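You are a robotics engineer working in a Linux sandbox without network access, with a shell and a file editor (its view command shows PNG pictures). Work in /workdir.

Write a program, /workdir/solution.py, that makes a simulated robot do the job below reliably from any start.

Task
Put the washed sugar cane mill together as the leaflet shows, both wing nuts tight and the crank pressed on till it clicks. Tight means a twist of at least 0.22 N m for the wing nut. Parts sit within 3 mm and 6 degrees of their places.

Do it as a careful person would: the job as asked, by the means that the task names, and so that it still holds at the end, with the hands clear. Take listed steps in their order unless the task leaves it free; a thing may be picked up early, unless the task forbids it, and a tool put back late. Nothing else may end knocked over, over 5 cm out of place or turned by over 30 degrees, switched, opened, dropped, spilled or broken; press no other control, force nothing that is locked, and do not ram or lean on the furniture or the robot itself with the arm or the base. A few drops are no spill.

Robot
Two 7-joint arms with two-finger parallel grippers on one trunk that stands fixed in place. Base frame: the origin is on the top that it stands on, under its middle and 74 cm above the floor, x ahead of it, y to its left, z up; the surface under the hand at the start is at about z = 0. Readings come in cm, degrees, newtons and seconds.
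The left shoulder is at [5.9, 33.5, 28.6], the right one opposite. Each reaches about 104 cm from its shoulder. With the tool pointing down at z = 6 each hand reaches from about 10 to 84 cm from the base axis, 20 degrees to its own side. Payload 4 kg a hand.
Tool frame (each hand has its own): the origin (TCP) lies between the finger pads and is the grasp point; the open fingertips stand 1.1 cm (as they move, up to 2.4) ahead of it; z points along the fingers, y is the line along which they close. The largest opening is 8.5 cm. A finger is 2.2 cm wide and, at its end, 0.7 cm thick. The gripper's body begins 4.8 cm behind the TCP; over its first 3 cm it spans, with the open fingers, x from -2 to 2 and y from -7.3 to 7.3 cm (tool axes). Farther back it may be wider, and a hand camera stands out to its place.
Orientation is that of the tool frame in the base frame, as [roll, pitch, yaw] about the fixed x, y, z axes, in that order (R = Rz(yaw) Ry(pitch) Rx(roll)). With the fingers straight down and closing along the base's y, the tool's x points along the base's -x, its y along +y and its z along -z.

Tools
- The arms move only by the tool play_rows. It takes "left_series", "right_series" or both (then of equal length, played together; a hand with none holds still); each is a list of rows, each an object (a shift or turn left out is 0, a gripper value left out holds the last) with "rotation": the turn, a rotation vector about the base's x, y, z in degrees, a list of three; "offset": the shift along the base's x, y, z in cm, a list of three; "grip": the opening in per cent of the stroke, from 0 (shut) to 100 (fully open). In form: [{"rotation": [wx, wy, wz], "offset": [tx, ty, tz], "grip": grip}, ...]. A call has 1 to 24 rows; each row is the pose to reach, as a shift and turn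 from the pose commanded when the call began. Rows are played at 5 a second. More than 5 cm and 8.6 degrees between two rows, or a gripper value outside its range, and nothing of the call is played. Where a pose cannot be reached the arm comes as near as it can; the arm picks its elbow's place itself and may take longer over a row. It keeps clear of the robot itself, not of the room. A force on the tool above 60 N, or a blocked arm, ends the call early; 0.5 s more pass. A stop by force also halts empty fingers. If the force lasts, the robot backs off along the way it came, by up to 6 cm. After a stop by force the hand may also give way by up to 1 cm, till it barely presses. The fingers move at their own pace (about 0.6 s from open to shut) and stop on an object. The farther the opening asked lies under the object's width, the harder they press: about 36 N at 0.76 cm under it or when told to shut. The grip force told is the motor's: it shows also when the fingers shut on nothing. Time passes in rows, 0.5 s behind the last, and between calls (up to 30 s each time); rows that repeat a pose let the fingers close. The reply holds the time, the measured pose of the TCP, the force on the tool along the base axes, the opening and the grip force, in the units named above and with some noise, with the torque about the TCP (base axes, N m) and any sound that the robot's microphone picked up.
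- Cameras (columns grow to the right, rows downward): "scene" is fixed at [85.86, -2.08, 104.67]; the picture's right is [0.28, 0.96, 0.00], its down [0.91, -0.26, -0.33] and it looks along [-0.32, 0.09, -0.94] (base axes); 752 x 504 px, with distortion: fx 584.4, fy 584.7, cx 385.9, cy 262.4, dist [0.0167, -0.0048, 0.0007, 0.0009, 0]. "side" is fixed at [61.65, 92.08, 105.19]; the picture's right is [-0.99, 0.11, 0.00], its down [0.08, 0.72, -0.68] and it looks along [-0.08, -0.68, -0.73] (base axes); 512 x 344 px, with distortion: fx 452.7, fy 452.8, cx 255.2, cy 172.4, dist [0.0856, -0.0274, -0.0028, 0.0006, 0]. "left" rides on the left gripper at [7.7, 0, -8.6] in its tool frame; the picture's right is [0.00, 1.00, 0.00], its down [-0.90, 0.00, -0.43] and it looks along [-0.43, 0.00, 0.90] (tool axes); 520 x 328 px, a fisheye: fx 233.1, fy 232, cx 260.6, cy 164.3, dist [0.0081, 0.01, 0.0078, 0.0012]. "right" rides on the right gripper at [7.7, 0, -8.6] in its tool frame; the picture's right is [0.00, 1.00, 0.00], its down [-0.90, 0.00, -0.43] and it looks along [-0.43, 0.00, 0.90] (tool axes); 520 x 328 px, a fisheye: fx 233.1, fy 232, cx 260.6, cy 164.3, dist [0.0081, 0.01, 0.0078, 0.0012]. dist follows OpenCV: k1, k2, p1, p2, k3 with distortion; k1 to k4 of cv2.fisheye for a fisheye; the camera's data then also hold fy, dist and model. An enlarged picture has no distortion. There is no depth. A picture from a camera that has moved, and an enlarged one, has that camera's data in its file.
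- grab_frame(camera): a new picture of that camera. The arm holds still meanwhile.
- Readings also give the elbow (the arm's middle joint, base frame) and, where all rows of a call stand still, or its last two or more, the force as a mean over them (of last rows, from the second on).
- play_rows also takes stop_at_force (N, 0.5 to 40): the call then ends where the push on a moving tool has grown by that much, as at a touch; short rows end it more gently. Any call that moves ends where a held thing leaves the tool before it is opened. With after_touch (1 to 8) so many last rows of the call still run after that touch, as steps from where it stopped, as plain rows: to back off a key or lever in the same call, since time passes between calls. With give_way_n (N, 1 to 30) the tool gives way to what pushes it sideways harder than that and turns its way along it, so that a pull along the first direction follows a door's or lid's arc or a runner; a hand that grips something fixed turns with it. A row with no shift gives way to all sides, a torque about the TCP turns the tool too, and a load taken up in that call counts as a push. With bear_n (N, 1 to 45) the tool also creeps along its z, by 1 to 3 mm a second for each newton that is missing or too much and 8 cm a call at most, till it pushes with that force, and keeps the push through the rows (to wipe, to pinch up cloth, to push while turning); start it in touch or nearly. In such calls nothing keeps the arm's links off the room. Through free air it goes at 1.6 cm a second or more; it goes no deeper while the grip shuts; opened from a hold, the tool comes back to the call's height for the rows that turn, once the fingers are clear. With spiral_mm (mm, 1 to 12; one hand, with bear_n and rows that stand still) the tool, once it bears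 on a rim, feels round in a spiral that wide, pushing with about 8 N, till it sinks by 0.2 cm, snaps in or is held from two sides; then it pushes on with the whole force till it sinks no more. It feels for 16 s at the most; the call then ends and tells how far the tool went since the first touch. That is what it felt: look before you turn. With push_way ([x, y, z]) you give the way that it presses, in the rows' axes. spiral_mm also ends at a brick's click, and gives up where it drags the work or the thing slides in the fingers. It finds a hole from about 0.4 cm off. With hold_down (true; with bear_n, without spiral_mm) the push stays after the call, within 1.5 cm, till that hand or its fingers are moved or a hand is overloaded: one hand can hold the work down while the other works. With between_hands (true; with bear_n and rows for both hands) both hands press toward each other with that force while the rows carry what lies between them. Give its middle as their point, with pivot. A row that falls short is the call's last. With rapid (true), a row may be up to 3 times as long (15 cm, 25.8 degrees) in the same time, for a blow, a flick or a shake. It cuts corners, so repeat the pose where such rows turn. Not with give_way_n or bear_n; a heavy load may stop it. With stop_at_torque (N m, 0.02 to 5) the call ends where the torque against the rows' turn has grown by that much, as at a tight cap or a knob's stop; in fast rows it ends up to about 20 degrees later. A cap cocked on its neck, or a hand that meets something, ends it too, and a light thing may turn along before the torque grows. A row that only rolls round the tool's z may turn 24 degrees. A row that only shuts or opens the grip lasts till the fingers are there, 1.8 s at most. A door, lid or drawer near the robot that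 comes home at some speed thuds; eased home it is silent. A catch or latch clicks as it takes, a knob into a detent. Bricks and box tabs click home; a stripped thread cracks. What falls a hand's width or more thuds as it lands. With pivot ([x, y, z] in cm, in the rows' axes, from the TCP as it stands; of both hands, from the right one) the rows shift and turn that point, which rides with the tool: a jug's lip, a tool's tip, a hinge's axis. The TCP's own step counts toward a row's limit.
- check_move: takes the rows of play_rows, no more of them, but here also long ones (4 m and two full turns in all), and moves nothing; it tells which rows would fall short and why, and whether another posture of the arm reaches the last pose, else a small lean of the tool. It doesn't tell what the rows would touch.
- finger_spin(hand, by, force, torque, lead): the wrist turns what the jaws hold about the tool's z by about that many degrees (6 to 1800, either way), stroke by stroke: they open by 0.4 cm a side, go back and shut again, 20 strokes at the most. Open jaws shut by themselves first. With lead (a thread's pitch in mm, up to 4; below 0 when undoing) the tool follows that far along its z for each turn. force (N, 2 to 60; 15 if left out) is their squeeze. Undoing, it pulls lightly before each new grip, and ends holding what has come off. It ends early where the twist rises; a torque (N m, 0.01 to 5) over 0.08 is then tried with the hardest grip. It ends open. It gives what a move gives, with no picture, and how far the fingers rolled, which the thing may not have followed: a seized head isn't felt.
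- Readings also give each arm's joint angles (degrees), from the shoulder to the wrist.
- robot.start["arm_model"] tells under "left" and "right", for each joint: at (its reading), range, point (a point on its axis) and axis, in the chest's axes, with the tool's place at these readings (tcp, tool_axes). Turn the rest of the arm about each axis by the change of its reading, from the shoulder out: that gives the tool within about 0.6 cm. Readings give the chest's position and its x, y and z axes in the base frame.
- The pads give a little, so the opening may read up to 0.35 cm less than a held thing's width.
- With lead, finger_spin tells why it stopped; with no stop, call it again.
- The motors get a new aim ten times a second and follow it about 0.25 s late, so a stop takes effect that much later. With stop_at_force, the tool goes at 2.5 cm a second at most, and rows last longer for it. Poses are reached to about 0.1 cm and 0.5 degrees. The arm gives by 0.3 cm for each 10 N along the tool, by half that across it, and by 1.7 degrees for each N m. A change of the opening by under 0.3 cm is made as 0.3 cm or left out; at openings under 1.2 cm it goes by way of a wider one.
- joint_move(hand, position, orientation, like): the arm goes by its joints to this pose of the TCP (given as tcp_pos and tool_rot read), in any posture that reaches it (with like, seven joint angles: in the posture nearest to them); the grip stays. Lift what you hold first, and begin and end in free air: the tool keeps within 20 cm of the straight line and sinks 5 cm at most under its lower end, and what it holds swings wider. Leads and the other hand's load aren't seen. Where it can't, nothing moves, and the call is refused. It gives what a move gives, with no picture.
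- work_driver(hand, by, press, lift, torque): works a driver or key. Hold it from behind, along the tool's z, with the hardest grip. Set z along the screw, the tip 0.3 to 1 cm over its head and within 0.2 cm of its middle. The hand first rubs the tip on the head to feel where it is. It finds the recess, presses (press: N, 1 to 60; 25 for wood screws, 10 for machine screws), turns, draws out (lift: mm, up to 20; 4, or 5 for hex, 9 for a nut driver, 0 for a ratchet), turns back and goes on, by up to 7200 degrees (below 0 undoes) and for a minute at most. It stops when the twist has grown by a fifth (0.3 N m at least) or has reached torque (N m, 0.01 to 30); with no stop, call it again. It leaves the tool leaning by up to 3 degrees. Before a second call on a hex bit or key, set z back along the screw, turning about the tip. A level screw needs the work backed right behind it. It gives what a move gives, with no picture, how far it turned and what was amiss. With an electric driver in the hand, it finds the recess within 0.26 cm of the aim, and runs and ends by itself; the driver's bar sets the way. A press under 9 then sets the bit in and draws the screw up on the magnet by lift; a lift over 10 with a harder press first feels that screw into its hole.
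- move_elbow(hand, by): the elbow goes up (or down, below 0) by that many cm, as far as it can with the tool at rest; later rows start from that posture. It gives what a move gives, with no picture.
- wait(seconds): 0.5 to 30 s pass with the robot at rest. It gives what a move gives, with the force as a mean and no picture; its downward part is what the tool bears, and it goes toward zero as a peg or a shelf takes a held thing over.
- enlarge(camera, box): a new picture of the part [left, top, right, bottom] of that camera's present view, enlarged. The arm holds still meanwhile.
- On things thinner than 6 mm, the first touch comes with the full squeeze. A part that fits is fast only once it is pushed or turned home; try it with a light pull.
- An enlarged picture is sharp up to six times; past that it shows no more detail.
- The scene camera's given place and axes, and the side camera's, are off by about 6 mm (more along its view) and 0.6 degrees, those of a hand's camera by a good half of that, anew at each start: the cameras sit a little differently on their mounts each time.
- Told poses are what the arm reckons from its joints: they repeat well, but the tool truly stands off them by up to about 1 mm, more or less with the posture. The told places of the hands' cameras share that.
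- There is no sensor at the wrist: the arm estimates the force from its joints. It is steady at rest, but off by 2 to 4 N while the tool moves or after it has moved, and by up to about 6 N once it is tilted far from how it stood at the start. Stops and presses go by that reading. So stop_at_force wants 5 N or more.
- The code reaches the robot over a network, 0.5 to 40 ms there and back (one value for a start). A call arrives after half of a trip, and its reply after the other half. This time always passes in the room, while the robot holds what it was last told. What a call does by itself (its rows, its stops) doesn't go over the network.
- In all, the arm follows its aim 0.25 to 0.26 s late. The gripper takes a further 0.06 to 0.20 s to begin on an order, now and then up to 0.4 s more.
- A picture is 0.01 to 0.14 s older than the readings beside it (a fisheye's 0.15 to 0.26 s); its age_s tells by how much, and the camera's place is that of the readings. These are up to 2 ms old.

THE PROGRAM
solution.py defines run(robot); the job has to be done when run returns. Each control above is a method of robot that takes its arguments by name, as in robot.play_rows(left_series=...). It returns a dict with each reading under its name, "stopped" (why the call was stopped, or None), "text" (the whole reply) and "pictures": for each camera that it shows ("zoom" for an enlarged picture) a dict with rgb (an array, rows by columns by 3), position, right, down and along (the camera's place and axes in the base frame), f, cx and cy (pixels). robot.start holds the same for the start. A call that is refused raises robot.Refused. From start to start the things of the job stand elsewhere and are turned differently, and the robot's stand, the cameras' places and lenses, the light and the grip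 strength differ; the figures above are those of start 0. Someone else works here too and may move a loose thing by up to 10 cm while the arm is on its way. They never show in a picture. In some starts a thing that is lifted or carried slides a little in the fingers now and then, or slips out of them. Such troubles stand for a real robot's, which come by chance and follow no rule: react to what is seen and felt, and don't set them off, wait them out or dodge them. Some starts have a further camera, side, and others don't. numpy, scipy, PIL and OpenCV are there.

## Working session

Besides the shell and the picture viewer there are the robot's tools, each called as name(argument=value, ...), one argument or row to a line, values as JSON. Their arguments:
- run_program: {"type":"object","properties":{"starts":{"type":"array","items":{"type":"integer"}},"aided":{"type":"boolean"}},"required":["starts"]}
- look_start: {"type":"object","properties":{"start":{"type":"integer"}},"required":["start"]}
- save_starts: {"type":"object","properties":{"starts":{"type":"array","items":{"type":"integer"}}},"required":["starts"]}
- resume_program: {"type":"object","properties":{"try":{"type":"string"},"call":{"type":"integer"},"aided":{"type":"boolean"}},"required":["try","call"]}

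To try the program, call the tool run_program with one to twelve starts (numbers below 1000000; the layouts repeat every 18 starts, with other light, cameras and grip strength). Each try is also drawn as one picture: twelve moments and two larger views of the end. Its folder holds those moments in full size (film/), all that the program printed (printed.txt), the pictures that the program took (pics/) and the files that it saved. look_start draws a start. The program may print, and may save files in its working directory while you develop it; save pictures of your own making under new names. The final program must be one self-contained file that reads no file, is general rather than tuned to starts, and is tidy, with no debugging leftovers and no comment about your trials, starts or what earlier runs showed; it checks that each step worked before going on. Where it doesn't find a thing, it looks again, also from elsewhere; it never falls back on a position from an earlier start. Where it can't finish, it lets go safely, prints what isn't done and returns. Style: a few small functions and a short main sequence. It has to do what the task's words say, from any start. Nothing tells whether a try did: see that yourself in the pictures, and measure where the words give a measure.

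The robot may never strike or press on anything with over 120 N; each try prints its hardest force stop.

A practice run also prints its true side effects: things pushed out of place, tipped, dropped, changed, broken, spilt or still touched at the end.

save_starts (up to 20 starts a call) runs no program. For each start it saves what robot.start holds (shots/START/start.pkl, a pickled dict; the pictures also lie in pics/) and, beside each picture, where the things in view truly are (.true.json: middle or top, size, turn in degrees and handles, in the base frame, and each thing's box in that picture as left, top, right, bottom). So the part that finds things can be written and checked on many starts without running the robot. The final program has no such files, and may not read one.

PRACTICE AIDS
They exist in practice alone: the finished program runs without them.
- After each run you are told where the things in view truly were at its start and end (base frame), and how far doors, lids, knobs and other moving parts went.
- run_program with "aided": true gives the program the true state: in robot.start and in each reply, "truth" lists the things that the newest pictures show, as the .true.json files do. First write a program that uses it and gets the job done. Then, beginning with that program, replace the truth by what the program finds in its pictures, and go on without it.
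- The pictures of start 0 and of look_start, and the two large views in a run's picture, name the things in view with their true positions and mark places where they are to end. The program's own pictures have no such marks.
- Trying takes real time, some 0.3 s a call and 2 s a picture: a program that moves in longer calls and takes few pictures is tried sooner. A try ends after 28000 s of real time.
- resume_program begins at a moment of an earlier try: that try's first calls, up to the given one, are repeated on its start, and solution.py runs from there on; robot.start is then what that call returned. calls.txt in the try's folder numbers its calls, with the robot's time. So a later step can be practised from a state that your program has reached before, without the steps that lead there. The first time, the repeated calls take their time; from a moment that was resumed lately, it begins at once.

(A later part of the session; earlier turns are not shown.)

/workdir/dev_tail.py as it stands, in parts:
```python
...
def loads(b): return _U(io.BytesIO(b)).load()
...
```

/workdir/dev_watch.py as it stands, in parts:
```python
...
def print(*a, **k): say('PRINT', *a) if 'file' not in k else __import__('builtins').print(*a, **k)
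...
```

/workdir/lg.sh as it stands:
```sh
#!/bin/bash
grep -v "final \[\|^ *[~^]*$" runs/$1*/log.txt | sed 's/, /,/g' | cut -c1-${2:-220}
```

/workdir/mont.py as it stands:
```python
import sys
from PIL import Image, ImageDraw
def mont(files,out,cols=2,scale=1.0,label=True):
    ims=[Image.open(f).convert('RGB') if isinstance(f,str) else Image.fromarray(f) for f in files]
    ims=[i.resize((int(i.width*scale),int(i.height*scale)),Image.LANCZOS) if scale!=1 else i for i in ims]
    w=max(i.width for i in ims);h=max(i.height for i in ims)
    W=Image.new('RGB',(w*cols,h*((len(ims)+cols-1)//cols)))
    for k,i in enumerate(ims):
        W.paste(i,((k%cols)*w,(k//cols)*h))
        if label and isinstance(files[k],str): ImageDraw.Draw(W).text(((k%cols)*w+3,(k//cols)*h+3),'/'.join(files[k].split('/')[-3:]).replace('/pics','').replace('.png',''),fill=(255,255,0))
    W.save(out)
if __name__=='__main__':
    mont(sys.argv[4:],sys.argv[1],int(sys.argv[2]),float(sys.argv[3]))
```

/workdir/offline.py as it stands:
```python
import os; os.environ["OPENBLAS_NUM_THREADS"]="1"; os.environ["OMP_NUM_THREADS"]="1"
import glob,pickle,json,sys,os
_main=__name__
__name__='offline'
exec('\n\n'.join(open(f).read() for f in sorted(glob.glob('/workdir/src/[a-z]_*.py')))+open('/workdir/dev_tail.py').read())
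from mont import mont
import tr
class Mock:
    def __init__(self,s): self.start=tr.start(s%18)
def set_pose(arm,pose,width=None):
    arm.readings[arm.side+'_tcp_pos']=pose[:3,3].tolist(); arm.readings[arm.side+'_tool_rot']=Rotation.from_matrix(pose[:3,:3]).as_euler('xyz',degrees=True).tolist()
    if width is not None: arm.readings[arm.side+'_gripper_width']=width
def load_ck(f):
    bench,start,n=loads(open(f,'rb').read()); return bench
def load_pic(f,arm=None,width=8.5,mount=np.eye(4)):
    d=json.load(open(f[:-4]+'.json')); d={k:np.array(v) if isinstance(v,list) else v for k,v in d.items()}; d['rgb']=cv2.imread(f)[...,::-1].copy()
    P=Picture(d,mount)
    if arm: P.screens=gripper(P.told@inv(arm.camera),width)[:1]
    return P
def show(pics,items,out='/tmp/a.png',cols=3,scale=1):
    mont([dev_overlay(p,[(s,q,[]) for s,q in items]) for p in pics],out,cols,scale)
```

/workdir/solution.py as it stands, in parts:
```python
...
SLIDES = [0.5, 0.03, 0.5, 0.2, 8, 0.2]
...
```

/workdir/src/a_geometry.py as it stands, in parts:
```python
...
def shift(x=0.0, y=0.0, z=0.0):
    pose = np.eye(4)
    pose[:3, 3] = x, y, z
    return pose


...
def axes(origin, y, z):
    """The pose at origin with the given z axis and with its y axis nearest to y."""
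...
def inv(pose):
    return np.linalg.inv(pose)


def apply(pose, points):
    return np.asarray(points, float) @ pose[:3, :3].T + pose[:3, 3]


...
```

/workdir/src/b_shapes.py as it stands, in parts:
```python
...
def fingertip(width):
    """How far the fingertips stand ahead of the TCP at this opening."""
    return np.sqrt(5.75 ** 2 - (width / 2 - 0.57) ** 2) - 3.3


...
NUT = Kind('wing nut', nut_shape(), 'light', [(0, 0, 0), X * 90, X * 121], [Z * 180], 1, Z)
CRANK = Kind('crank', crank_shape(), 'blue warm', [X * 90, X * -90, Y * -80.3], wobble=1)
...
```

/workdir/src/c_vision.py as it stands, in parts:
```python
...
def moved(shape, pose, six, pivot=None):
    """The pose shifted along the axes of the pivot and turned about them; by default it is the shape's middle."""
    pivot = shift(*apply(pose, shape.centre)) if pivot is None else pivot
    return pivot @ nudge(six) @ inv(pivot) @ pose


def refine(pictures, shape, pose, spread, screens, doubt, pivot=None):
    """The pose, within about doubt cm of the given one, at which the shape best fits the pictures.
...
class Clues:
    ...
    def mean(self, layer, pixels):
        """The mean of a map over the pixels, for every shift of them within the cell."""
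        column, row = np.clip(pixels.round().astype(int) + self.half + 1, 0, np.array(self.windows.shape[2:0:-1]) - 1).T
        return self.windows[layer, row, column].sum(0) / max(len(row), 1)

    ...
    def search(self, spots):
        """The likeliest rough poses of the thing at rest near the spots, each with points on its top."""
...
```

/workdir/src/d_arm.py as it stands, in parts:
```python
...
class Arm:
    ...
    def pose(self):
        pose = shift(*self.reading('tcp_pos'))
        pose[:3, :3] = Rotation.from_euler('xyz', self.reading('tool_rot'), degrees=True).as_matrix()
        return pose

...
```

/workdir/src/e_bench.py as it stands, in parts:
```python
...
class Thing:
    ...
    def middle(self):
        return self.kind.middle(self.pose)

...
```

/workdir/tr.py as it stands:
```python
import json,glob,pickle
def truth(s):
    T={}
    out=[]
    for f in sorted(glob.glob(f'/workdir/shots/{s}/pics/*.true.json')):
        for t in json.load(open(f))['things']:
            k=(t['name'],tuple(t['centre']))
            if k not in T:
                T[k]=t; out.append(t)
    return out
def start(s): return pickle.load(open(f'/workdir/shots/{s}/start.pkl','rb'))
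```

```bash
cd /workdir && ./lg.sh 030_start47 250 | sed -n '/^\[531/,/^\[582/p' | grep -v move_elbow | cut -c1-240; for r in 030_start40 030_start44 030_start45; do ./lg.sh $r 400 | grep -B4 -A2 "since the first" | grep -v "move_elbow\|see_frame\|^--\|let go" | cut -c1-330; done
```

```text
[352 527s]    held wing nut moved [0.5,-0.0,-0.0] [-0.01,-0.0,-0.0] fig 77 toolerr [-0.17,-0.06,0.12] err [-0.05,-0.12,0.18] yaw 21.4/22.0 tilt 0.2/1 (call 352)
[355 531s]    held wing nut moved [-0.6,-0.0,-0.0] [0.01,0.01,0.01] fig 79 toolerr [-0.08,0.0,0.25] err [0.02,-0.24,0.09] yaw 22.9/23.0 tilt 0.3/0 (call 355)
[357 533s]     play_rows stopped in row 3 (left hand): FORCE
[359 540s]     play_rows the left tool went since the first touch: [0.02,-0.21,-0.81] stopped in row 3 (left hand): it sank and bears again,or is held from two sides; the commanded pose is now the measured one
[359 540s] lowered [4.99,1.9,14.5,-0.9,0.7,-80.2] F [0.8,0.0,0.5] T [-0.05,0.14,0.04] w 3.48 roll -5.0 elbow 4.1 526.0
[549 819s]    held wing nut moved [-1.4,0.9,-0.1] [-0.14,0.02,0.21] fig 94 toolerr [-0.22,-0.01,0.33] err [0.05,0.33,0.21] yaw 155.8/156.0 tilt 1.0/1 (call 549)
[552 822s]    held wing nut moved [-0.1,0.0,-0.1] [0.0,0.01,0.0] fig 96 toolerr [-0.2,-0.09,0.28] err [-0.07,0.27,-0.01] yaw 154.9/156.0 tilt 0.3/1 (call 549)
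[554 824s]     play_rows stopped in row 3 (right hand): FORCE
[556 828s]     play_rows the right tool went since the first touch: [0.07,0.27,-0.81] stopped in row 3 (right hand): it sank and bears again,or is held from two sides; the commanded pose is now the measured one
[556 828s] lowered [-4.93,5.56,14.62,-0.8,-0.7,52.5] F [-2.3,-3.1,0.2] T [-0.32,-0.09,-0.34] w 3.53 roll 3.0 elbow 0.4 882.8
[359 549s]    held wing nut moved [0.1,-0.0,-0.0] [-0.0,-0.01,-0.0] fig 77 toolerr [-0.16,0.06,0.16] err [0.08,-0.15,0.16] yaw -12.7/-11.0 tilt 0.1/1 (call 359)
[362 552s]    held wing nut moved [0.2,0.0,-0.1] [0.01,0.01,0.0] fig 79 toolerr [-0.08,0.04,0.19] err [0.06,-0.18,0.08] yaw -12.9/-11.0 tilt 0.3/1 (call 362)
[364 555s]     play_rows stopped in row 3 (left hand): FORCE
[366 559s]     play_rows the left tool went since the first touch: [0.02,-0.16,-0.8] stopped in row 3 (left hand): it sank and bears again,or is held from two sides; the commanded pose is now the measured one
[366 559s] lowered [5.06,1.88,14.5,-0.8,0.5,-109.0] F [0.6,-1.1,3.7] T [0.36,0.2,-0.06] w 3.53 roll 1.0 elbow 0.2 516.0
[349 557s]    held wing nut moved [2.0,0.4,-0.0] [-0.11,-0.01,0.18] fig 79 toolerr [-0.26,0.03,0.41] err [-0.1,0.4,0.16] yaw -154.8/-153.0 tilt 0.7/1 (call 347)
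[352 560s]    held wing nut moved [-0.1,-0.0,-0.1] [0.0,0.0,-0.0] fig 81 toolerr [-0.21,-0.02,0.4] err [-0.16,0.3,0.11] yaw -152.9/-153.0 tilt 0.2/1 (call 347)
[354 562s]     play_rows stopped in row 3 (right hand): FORCE
[356 569s]     play_rows the right tool went since the first touch: [-0.04,0.43,-0.82] stopped in row 3 (right hand): it sank and bears again,or is held from two sides; the commanded pose is now the measured one
[356 569s] lowered [-4.98,5.45,14.62,-0.8,-0.5,67.7] F [-0.3,-1.1,-1.1] T [0.84,-0.11,0.63] w 3.48 roll 16.0 elbow 1.3 509.9
[719 1092s]    held crank moved [0.0,0.0,0.0] [0.0,0.0,0.0] fig 109 toolerr [-0.37,-0.02,0.39] err [0.02,-0.0,-0.54] yaw 139.4/99.0 tilt 0.1/90 (call 719)
[722 1097s]    held crank moved [-0.0,0.0,0.0] [-0.0,0.0,0.0] fig 111 toolerr [-0.43,0.01,0.38] err [-0.03,0.01,-0.58] yaw 139.4/98.0 tilt 0.1/90 (call 722)
[724 1104s]     play_rows stopped in row 5 (right hand): FORCE
[726 1121s]     play_rows the right tool went since the first touch: [1.21,-0.93,-0.47] stopped in row 3 (right hand): it sank and bears again,or is held from two sides; the commanded pose is now the measured one
[726 1121s] SLIDE crank [0.06,0.01,0.21] down in tool [-0.7,-0.0,0.7] at [35.0,-0.0,12.0] 36.0 90 press_on
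[727 1126s]     play_rows heard: snap
```

```bash
cd /workdir && ./lg.sh 030_start47 400 | awk -F'[][ ]' '$2>=530 && $2<=582' | grep -v move_elbow | cut -c1-250; python3 - <<'E'
import glob,cv2,numpy as np
g=lambda r,f: cv2.imread(glob.glob(f'runs/{r}/d*_{f:03d}_*.jpg')[0])
cv2.imwrite('/tmp/a.png',np.vstack([np.hstack([g('030_start45',f) for f in (77,79,81)]),np.hstack([g('030_start40',f) for f in (92,94,96)])]))
E
```

```text
[535 807s]    grasp ['wing nut'] moved [0.01,0.01,-0.02,-2.9,0.4,0.2] share 0.31 fig 88 err [-0.08,-0.12,-0.01] yaw -12.3/-12.0 tilt 90.4/90 (call 535)
[538 809s]    shut to 3.51 [-2.6,0.1,3.3]
[540 811s]    held wing nut moved [-0.8,0.1,-0.1] [-0.12,0.04,0.26] fig 89 toolerr [-0.16,0.03,0.15] err [-0.01,-0.17,-0.15] yaw -12.0/-12.0 tilt 90.3/90 (call 540)
[541 812s] taken wing nut width 3.51 force 36.3 [-0.9,-0.9,-0.3] in hand [-0.13,-0.43,0.33,-17.4,0.1,-0.1]
[546 819s]    see_frame ['frame'] moved [-0.0,-0.04,0.0,-0.0,0.0,-0.1] share 0.45 fig 90 
[546 819s]    held wing nut moved [-0.7,-0.0,-0.0] [-0.0,-0.01,0.0] fig 91 toolerr [-0.2,0.11,0.22] err [0.09,-0.23,0.2] yaw 12.2/13.0 tilt 0.1/0 (call 546)
[549 822s]    see_frame ['frame'] moved [0.03,-0.06,0.0,0.0,0.0,0.2] share 0.63 fig 92 
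[549 822s]    held wing nut moved [-0.9,-0.0,-0.1] [-0.0,0.01,0.01] fig 93 toolerr [-0.19,0.05,0.28] err [0.01,-0.29,0.19] yaw 12.0/12.0 tilt 0.4/0 (call 549)
[551 823s]     play_rows heard: thud stopped in row 3 (left hand): FORCE
[551 823s] PRINT g: the wing nut has left the fingers
[560 829s] sightings wing nut [] 
[565 833s] sightings wing nut [(2.41,0.76),(2.29,0.74),(1.6,0.59),(1.47,0.57),(1.39,0.51),(1.34,0.51)] err [-0.02,-0.07,0.01] yaw -84.3/96.0 tilt 0.3/0 (call 565)
[570 836s] sightings wing nut [(2.59,0.83),(2.58,0.83),(1.16,0.37),(1.03,0.34),(1.01,0.3),(0.99,0.3)] err [0.0,-0.07,-0.01] yaw -83.1/96.0 tilt 0.3/0 (call 570)
[570 837s] plan wing nut left grip 0 final True pick [-33.0,40.0,105.0,0.0,34.0,50.0] put [-43.0,28.0,93.0,-0.0,59.0,2.0] [40.38,1.26,14.4]
[575 841s]    grasp ['wing nut'] moved [-0.05,0.02,-0.08,0.6,1.0,0.1] share 0.48 fig 95 err [-0.05,-0.05,-0.08] yaw -83.0/96.0 tilt 1.0/0 (call 575)
[578 843s]    shut to 0.4 [-2.3,-0.8,2.3]
[580 845s]    held wing nut moved [-0.0,0.0,-0.0] [0.0,-0.0,0.0] fig 96 toolerr [0.02,0.04,0.03] err [-0.04,-0.02,-0.03] yaw -83.2/97.0 tilt 0.8/0 (call 580)
[581 846s] taken wing nut width 0.4 force 33.6 [-1.6,-2.2,0.7] in hand [0.0,-0.0,0.0,-0.0,0.0,-0.0]
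[582 848s] SLIDE wing nut [0.02,0.02,0.24] down in tool [0.0,-0.0,1.0] at [40.0,1.0,21.0] 135.0 1 go
```

View /tmp/a.png

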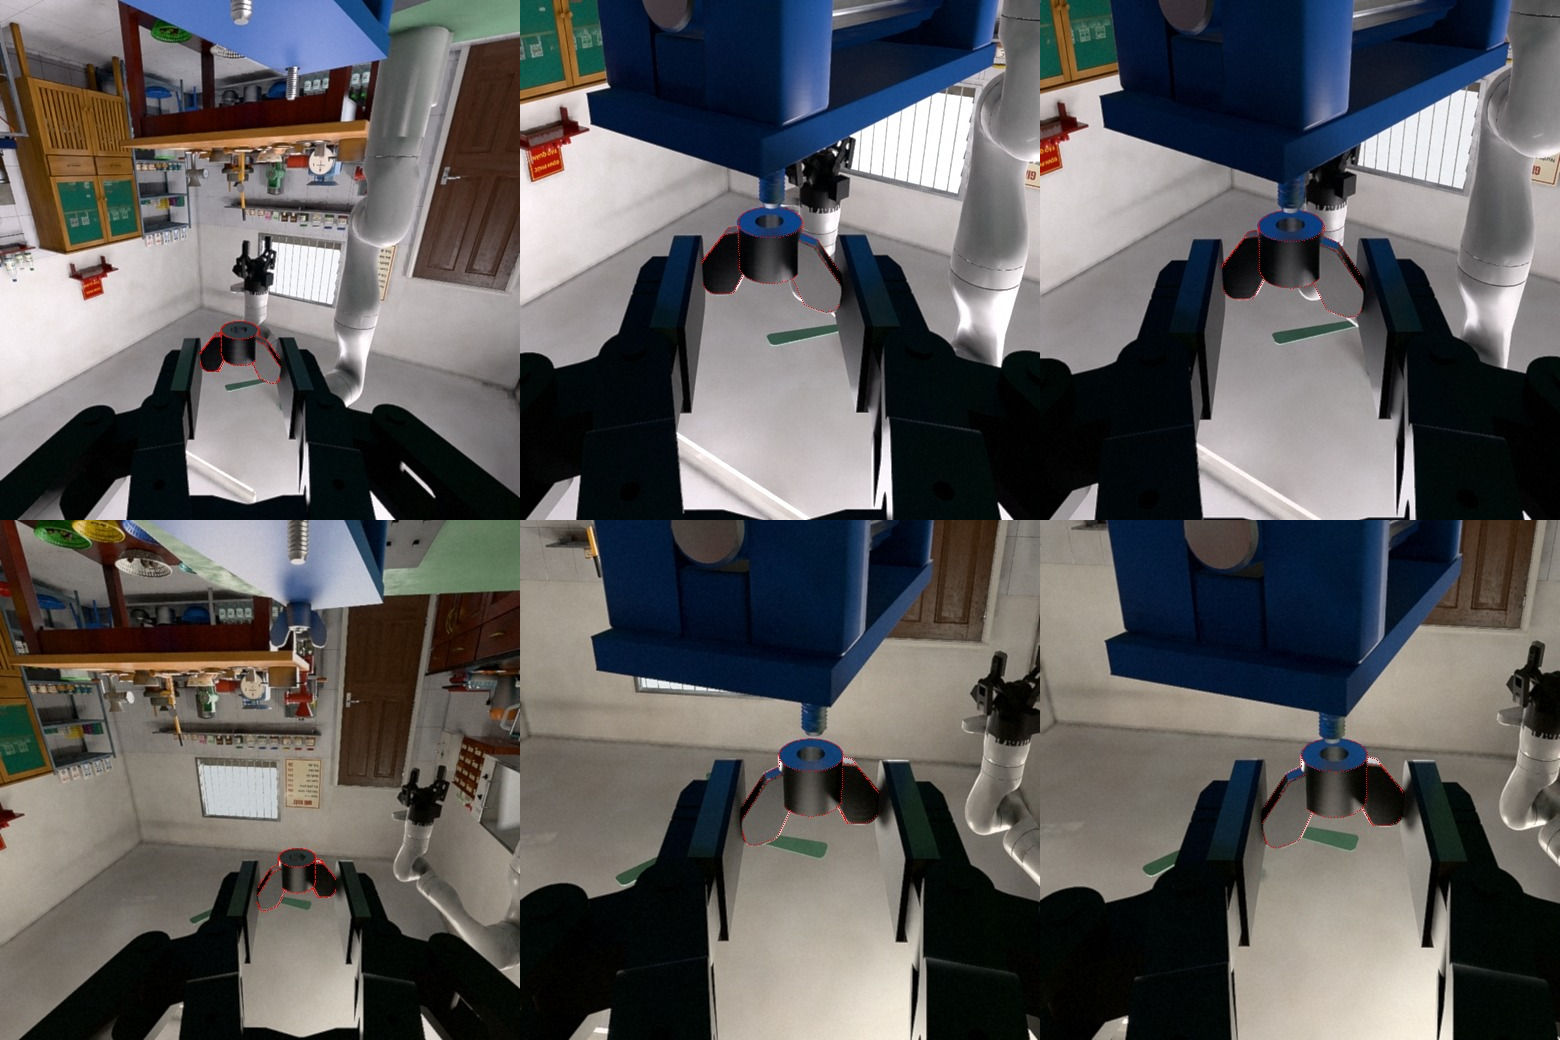

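```bash
cd /workdir && cat > t_held.py <<'E'
exec(open('/workdir/offline.py').read())
import collections,re
exec(open(sys.argv[1]).read())
out=[]
for run in sys.argv[2:]:
    takes=collections.defaultdict(list)
    for f in sorted(glob.glob(f'runs/{run}/h*.pkl')):
        d=loads(open(f,'rb').read()); takes[d[-1]].append((f,d))
    log=open(f'runs/{run}/log.txt').read()
    for k,seq in takes.items():
        if seq[0][1][1] is CRANK and run.startswith('030'): continue
        st=dict(in_hand=seq[0][1][3]); row=[]
        for j,(f,(picture,kind,tool,before,width,placed,t,a,_)) in enumerate(seq):
            info=held(st,j==0,picture,kind,tool,width,placed)
            old=re.search(rf'fig {int(f[-7:-4])} toolerr (\[.*?\])',log).group(1)
            if t:
                e=inv(tool)[:3,:3]@(kind.middle(tool@st['in_hand'])-t['centre'])
                out.append((run,kind.name,j,len(seq),e,np.array(eval(old)),info,f[-7:-4],st.get('bias')))
pickle.dump(out,open(f'/tmp/held_{sys.argv[2]}.pkl','wb'))
E
cat > /tmp/h1.py <<'E'
def held(st,first,picture,kind,tool,width,placed):
    shape=kind.shape; pose=tool@st['in_hand']
    pads = axes(apply(tool, (0, 0, fingertip(width) - 0.7)), tool[:3, 1], Z - tool[:3, 1] * tool[2, 1])
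    roll = np.r_[0, 0, 0, 6 * np.abs((inv(pads) @ pose)[:3, 2])] * (kind is NUT and width > 1)
    if first:
        seen,share=refine([picture],shape,pose,roll+[0.4,0.03,0.4,0.2,0.2,0.2],placed,0.6,pads)
        sight=kind.middle(seen)-picture.pose[:3,3]
        bias=sight*(kind.middle(seen)-kind.middle(pose))[2]/sight[2]
        st['bias']=shift(*bias@tool[:3,:3]); st['in_hand']=inv(st['bias'])@inv(tool)@seen
        return round(share,2)
    def slid(angle, spread, doubt):
        start = moved(shape, tool @ st['bias']@st['in_hand'], np.r_[0, 0, 0, Y * angle], pads)
        return refine([picture], shape, start, roll + spread, placed, doubt, pads)
    near, far = slid(0, [0.02, 0.03, 0.02, 0.2, 0.2, 0.2], 0.6), slid(0, SLIDES, 1.2)
    p, share = far if far[1] > near[1] + 0.1 else near
    st['in_hand']=inv(st['bias'])@inv(tool)@p
    return round(near[1],2),round(far[1],2)
E
cat > /tmp/hs.py <<'E'
import pickle,numpy as np,glob,collections,sys
R=[r for f in glob.glob('/tmp/held_*.pkl') for r in pickle.load(open(f,'rb'))]
for k in dict.fromkeys(r[1] for r in R):
    for name,sel in (('first',lambda r:r[2]==0),('later',lambda r:r[2]>0)):
        v=[r for r in R if r[1]==k and sel(r)]
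        if not v: continue
        e,o=np.array([r[4] for r in v]),np.array([r[5] for r in v])
        print(k[:9].ljust(9),name,len(v),'new',e.mean(0).round(2),e.std(0).round(2),np.abs(e).max(0).round(2),'old',o.mean(0).round(2),o.std(0).round(2),np.abs(o).max(0).round(2), ('bias',np.round([r[8][2,3] for r in v],2).tolist()) if name=='first' and v[0][8] is not None else '')
if len(sys.argv)>1:
  for r in R:
    if np.abs(r[4]).max()>float(sys.argv[1]): print(r[0],r[1],r[2],r[3],r[4].round(2),r[5],np.array(r[6]),r[7])
E
cat > th.sh <<'E'
#!/bin/bash
rm -f /tmp/held_*.pkl
(timeout 570 python3 t_held.py $1 030_start39 030_start40 030_start42 030_start43 & timeout 570 python3 t_held.py $1 030_start44 030_start45 030_start47; wait); python3 /tmp/hs.py $2
E
chmod +x th.sh; ./th.sh /tmp/h1.py 0.22
```

```text
juice pan first 8 new [ 0.04 -0.   -0.04] [0.07 0.06 0.07] [0.14 0.1  0.16] old [ 0.01  0.01 -0.02] [0.05 0.07 0.05] [0.1  0.14 0.1 ] ('bias', [-0.0, 0.08, 0.15, 0.03, 0.18, -0.05, 0.21, -0.04])
juice pan later 23 new [-0.   -0.02  0.07] [0.04 0.11 0.13] [0.12 0.17 0.26] old [-0.05 -0.    0.18] [0.08 0.08 0.07] [0.19 0.19 0.28] 
sieve     first 7 new [0.02 0.02 0.01] [0.04 0.06 0.05] [0.09 0.1  0.08] old [0.01 0.02 0.01] [0.05 0.05 0.04] [0.09 0.1  0.07] ('bias', [-0.05, 0.09, 0.03, -0.0, -0.05, -0.03, 0.05])
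sieve     later 14 new [ 0.01 -0.01 -0.04] [0.05 0.05 0.15] [0.1  0.09 0.43] old [ 0.01 -0.01 -0.04] [0.06 0.05 0.15] [0.13 0.09 0.43] 
lower rol first 7 new [0.   0.   0.02] [0.07 0.04 0.04] [0.1  0.08 0.09] old [-0.01  0.    0.02] [0.05 0.04 0.04] [0.09 0.08 0.07] ('bias', [0.02, -0.03, 0.02, -0.01, 0.03, 0.11, -0.06])
lower rol later 16 new [ 0.03  0.01 -0.09] [0.05 0.04 0.1 ] [0.12 0.08 0.26] old [ 0.02  0.01 -0.07] [0.03 0.04 0.1 ] [0.09 0.08 0.24] 
bearing b first 14 new [ 0.   -0.02  0.01] [0.08 0.06 0.06] [0.17 0.14 0.1 ] old [ 0.04 -0.03 -0.01] [0.05 0.06 0.09] [0.14 0.14 0.27] ('bias', [-0.13, -0.15, 0.09, 0.01, 0.01, -0.17, 0.1, 0.14, -0.11, 0.0, 0.18, -0.08, 0.06, -0.03])
bearing b later 29 new [-0.01 -0.01  0.01] [0.11 0.06 0.13] [0.28 0.12 0.36] old [ 0.   -0.01 -0.01] [0.13 0.06 0.16] [0.34 0.12 0.43] 
drive rol first 7 new [0.07 0.04 0.01] [0.04 0.03 0.04] [0.14 0.1  0.06] old [-0.01  0.03  0.06] [0.04 0.04 0.08] [0.11 0.09 0.19] ('bias', [0.31, 0.18, 0.1, 0.07, 0.28, 0.03, 0.12])
drive rol later 15 new [ 0.07  0.03 -0.01] [0.07 0.04 0.08] [0.19 0.12 0.16] old [-0.01  0.03  0.06] [0.03 0.05 0.08] [0.05 0.11 0.19] 
top plate first 7 new [ 0.03 -0.   -0.07] [0.05 0.05 0.05] [0.13 0.08 0.15] old [-0.01  0.   -0.02] [0.02 0.05 0.02] [0.04 0.08 0.06] ('bias', [0.02, 0.07, 0.01, 0.02, 0.03, 0.14, 0.11])
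top plate later 14 new [ 0.05 -0.03 -0.05] [0.07 0.06 0.06] [0.18 0.13 0.16] old [ 0.01 -0.03 -0.  ] [0.06 0.06 0.03] [0.11 0.13 0.08] 
wing nut  first 17 new [ 0.03  0.02 -0.02] [0.08 0.06 0.06] [0.15 0.14 0.12] old [-0.06  0.01  0.11] [0.07 0.06 0.08] [0.22 0.14 0.24] ('bias', [0.21, 0.22, 0.15, 0.17, 0.15, 0.17, 0.12, 0.14, 0.26, -0.31, 0.17, 0.15, 0.2, 0.09, 0.17, 0.21, -0.31])
wing nut  later 28 new [-0.    0.01 -0.02] [0.06 0.05 0.04] [0.12 0.11 0.1 ] old [-0.1   0.01  0.13] [0.08 0.05 0.15] [0.26 0.11 0.41] 
030_start44 bearing block 1 3 [-0.01  0.11 -0.22] [ 0.11  0.11 -0.23] [0.48 0.48] 050
030_start44 bearing block 2 3 [-0.27  0.06  0.36] [ 0.09  0.06 -0.25] [0.67 0.83] 052
030_start47 lower roller 1 3 [ 0.01  0.08 -0.22] [ 0.    0.08 -0.21] [0.53 0.72] 031
030_start47 lower roller 2 3 [ 0.    0.07 -0.26] [-0.01  0.07 -0.24] [0.69 0.69] 033
030_start39 sieve 1 3 [ 0.05  0.01 -0.43] [ 0.05  0.01 -0.43] [0.72 0.81] 021
030_start39 sieve 2 3 [ 0.01 -0.01 -0.33] [ 0.01 -0.01 -0.33] [0.73 0.82] 023
030_start39 bearing block 2 4 [ 0.28  0.03 -0.36] [ 0.19  0.03 -0.23] [0.45 0.76] 052
030_start39 bearing block 3 4 [ 0.21  0.03 -0.3 ] [ 0.12  0.03 -0.17] [0.77 0.76] 054
030_start40 juice pan 2 5 [-0.03 -0.17  0.26] [-0.01 -0.16  0.24] [0.73 0.73] 010
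030_start40 juice pan 3 5 [ 0.02 -0.12  0.26] [ 0.03 -0.09  0.26] [0.72 0.71] 012
```

```bash
cd /workdir && python3 - <<'E'
s=open('/tmp/h1.py').read()
i=s.index("    near, far = ")
s=s[:i]+'''    res=[slid(0, [0.02, 0.03, 0.02, 0.2, 0.2, 0.2], 0.6), slid(0,[0.02,0.03,0.5,0.2,2,0.2],1.2), slid(0, SLIDES, 1.2)]
    p, share = res[np.argmax([r[1]-h for r,h in zip(res,(0,0.04,0.2))])]
    st['in_hand']=inv(st['bias'])@inv(tool)@p
    return [round(r[1],2) for r in res]
'''
open('/tmp/h2.py','w').write(s)
E
./th.sh /tmp/h2.py 0.2 | grep -v first
```

```text
juice pan later 23 new [-0.   -0.    0.09] [0.05 0.1  0.07] [0.13 0.18 0.22] old [-0.05 -0.    0.18] [0.08 0.08 0.07] [0.19 0.19 0.28] 
sieve     later 14 new [ 0.01 -0.01 -0.01] [0.05 0.05 0.09] [0.1  0.09 0.25] old [ 0.01 -0.01 -0.04] [0.06 0.05 0.15] [0.13 0.09 0.43] 
lower rol later 16 new [-0.04  0.01 -0.07] [0.13 0.04 0.09] [0.35 0.1  0.27] old [ 0.02  0.01 -0.07] [0.03 0.04 0.1 ] [0.09 0.08 0.24] 
bearing b later 29 new [-0.02 -0.01  0.01] [0.06 0.06 0.08] [0.16 0.12 0.22] old [ 0.   -0.01 -0.01] [0.13 0.06 0.16] [0.34 0.12 0.43] 
drive rol later 15 new [ 0.07  0.03 -0.01] [0.07 0.04 0.09] [0.18 0.12 0.17] old [-0.01  0.03  0.06] [0.03 0.05 0.08] [0.05 0.11 0.19] 
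top plate later 14 new [ 0.04 -0.03 -0.05] [0.07 0.06 0.05] [0.17 0.13 0.16] old [ 0.01 -0.03 -0.  ] [0.06 0.06 0.03] [0.11 0.13 0.08] 
wing nut  later 28 new [-0.    0.01 -0.01] [0.06 0.05 0.04] [0.12 0.11 0.1 ] old [-0.1   0.01  0.13] [0.08 0.05 0.15] [0.26 0.11 0.41] 
030_start44 bearing block 1 3 [-0.01  0.11 -0.22] [ 0.11  0.11 -0.23] [0.48 0.46 0.48] 050
030_start47 lower roller 1 3 [-0.34  0.1  -0.24] [ 0.    0.08 -0.21] [0.53 0.45 0.72] 031
030_start47 lower roller 2 3 [-0.35  0.09 -0.27] [-0.01  0.07 -0.24] [0.53 0.43 0.69] 033
030_start39 sieve 1 3 [ 0.02  0.   -0.25] [ 0.05  0.01 -0.43] [0.72 0.8  0.81] 021
030_start40 juice pan 2 5 [ 0.   -0.16  0.22] [-0.01 -0.16  0.24] [0.71 0.71 0.7 ] 010
030_start40 juice pan 3 5 [ 0.04 -0.11  0.21] [ 0.03 -0.09  0.26] [0.74 0.71 0.73] 012
```

```bash
cd /workdir && for r in 029_start36 029_start37 029_start38 030_start39 030_start40 030_start42 030_start43 030_start44 030_start45 030_start46 030_start47; do echo == $r; ./lg.sh $r 150 | sed -n '/CHECKPOINT survey/,$p' | grep -A1 "sightings.*\[\]\|sightings [a-z ]*\[([01]\.[0-5]" | cut -c1-110 | grep -v "^--"; done; cat runs/030_start44/printed.txt | head; ls runs/030_start44 | grep -v "^[dfh][0-9]\|^ck_"
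```

```text
== 029_start36
[113 178s] sightings sieve [] 
[118 182s] sightings sieve [] 
[130 195s] sightings sieve [(2.01,0.61),(2.0,0.5),(1.88,0.45),(1.85,0.38),(1.83,0.42),(1.7,0.39)] err [18.25,1
[135 201s] sightings sieve [] 
[142 209s] sightings sieve [(1.27,0.39),(1.24,0.45),(1.2,0.33),(1.17,0.45),(1.11,0.32),(1.06,0.41)] err [-64.6
[145 235s] PRINT g: the right arm has no free way
[152 249s] sightings sieve [] 
[157 252s] sightings sieve [(1.31,0.35),(1.08,0.36),(0.94,0.34),(0.78,0.34),(0.66,0.26)] err [1.66,-1.55,-0.0]
[162 256s] sightings sieve [(2.83,0.89),(1.57,0.38),(1.1,0.49),(0.77,0.28),(0.56,0.24),(0.21,0.03)] err [-0.04
[428 492s] sightings wing nut [] 
[433 495s] sightings wing nut [(2.81,0.79),(2.51,0.76),(2.35,0.69),(2.33,0.69),(2.14,0.63),(2.02,0.66)] err [-
== 029_start37
== 029_start38
[190 261s] sightings lower roller [(1.52,0.37),(0.86,0.18),(0.85,0.22),(0.75,0.2),(0.68,0.2),(0.64,0.16)] err 
[195 264s] sightings lower roller [(1.94,0.52),(1.14,0.36),(1.07,0.35),(1.01,0.44),(0.92,0.26),(0.75,0.33)] er
== 030_start39
[79 268s] sightings juice pan [(1.51,0.39),(1.49,0.38),(1.4,0.36),(1.18,0.34),(0.91,0.31),(0.41,0.09)] err [-0
[84 277s] sightings juice pan [(2.75,0.83),(2.75,0.83),(2.74,0.83),(2.71,0.78),(2.71,0.78),(2.68,0.78)] err [-
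== 030_start40
== 030_start42
== 030_start43
== 030_start44
[195 365s] sightings bearing block [] 
[200 370s] sightings bearing block [(2.75,0.84),(2.2,0.58),(2.18,0.65),(2.12,0.56),(1.84,0.51),(1.67,0.55)] er
[510 792s] sightings wing nut [] 
[515 796s] sightings wing nut [(3.02,0.9),(2.94,0.84),(2.57,0.71),(2.45,0.72),(2.39,0.67),(2.01,0.56)] err [-0
[683 1037s] sightings crank [] 
[688 1043s] sightings crank [(3.01,0.84),(3.01,0.85),(1.75,0.4),(1.49,0.43),(1.16,0.26),(1.13,0.33)] err [0.16
== 030_start45
== 030_start46
== 030_start47
[560 829s] sightings wing nut [] 
[565 833s] sightings wing nut [(2.41,0.76),(2.29,0.74),(1.6,0.59),(1.47,0.57),(1.39,0.51),(1.34,0.51)] err [-0
calls.txt
film
film.png
log.txt
pics
printed.txt
solution.py
```

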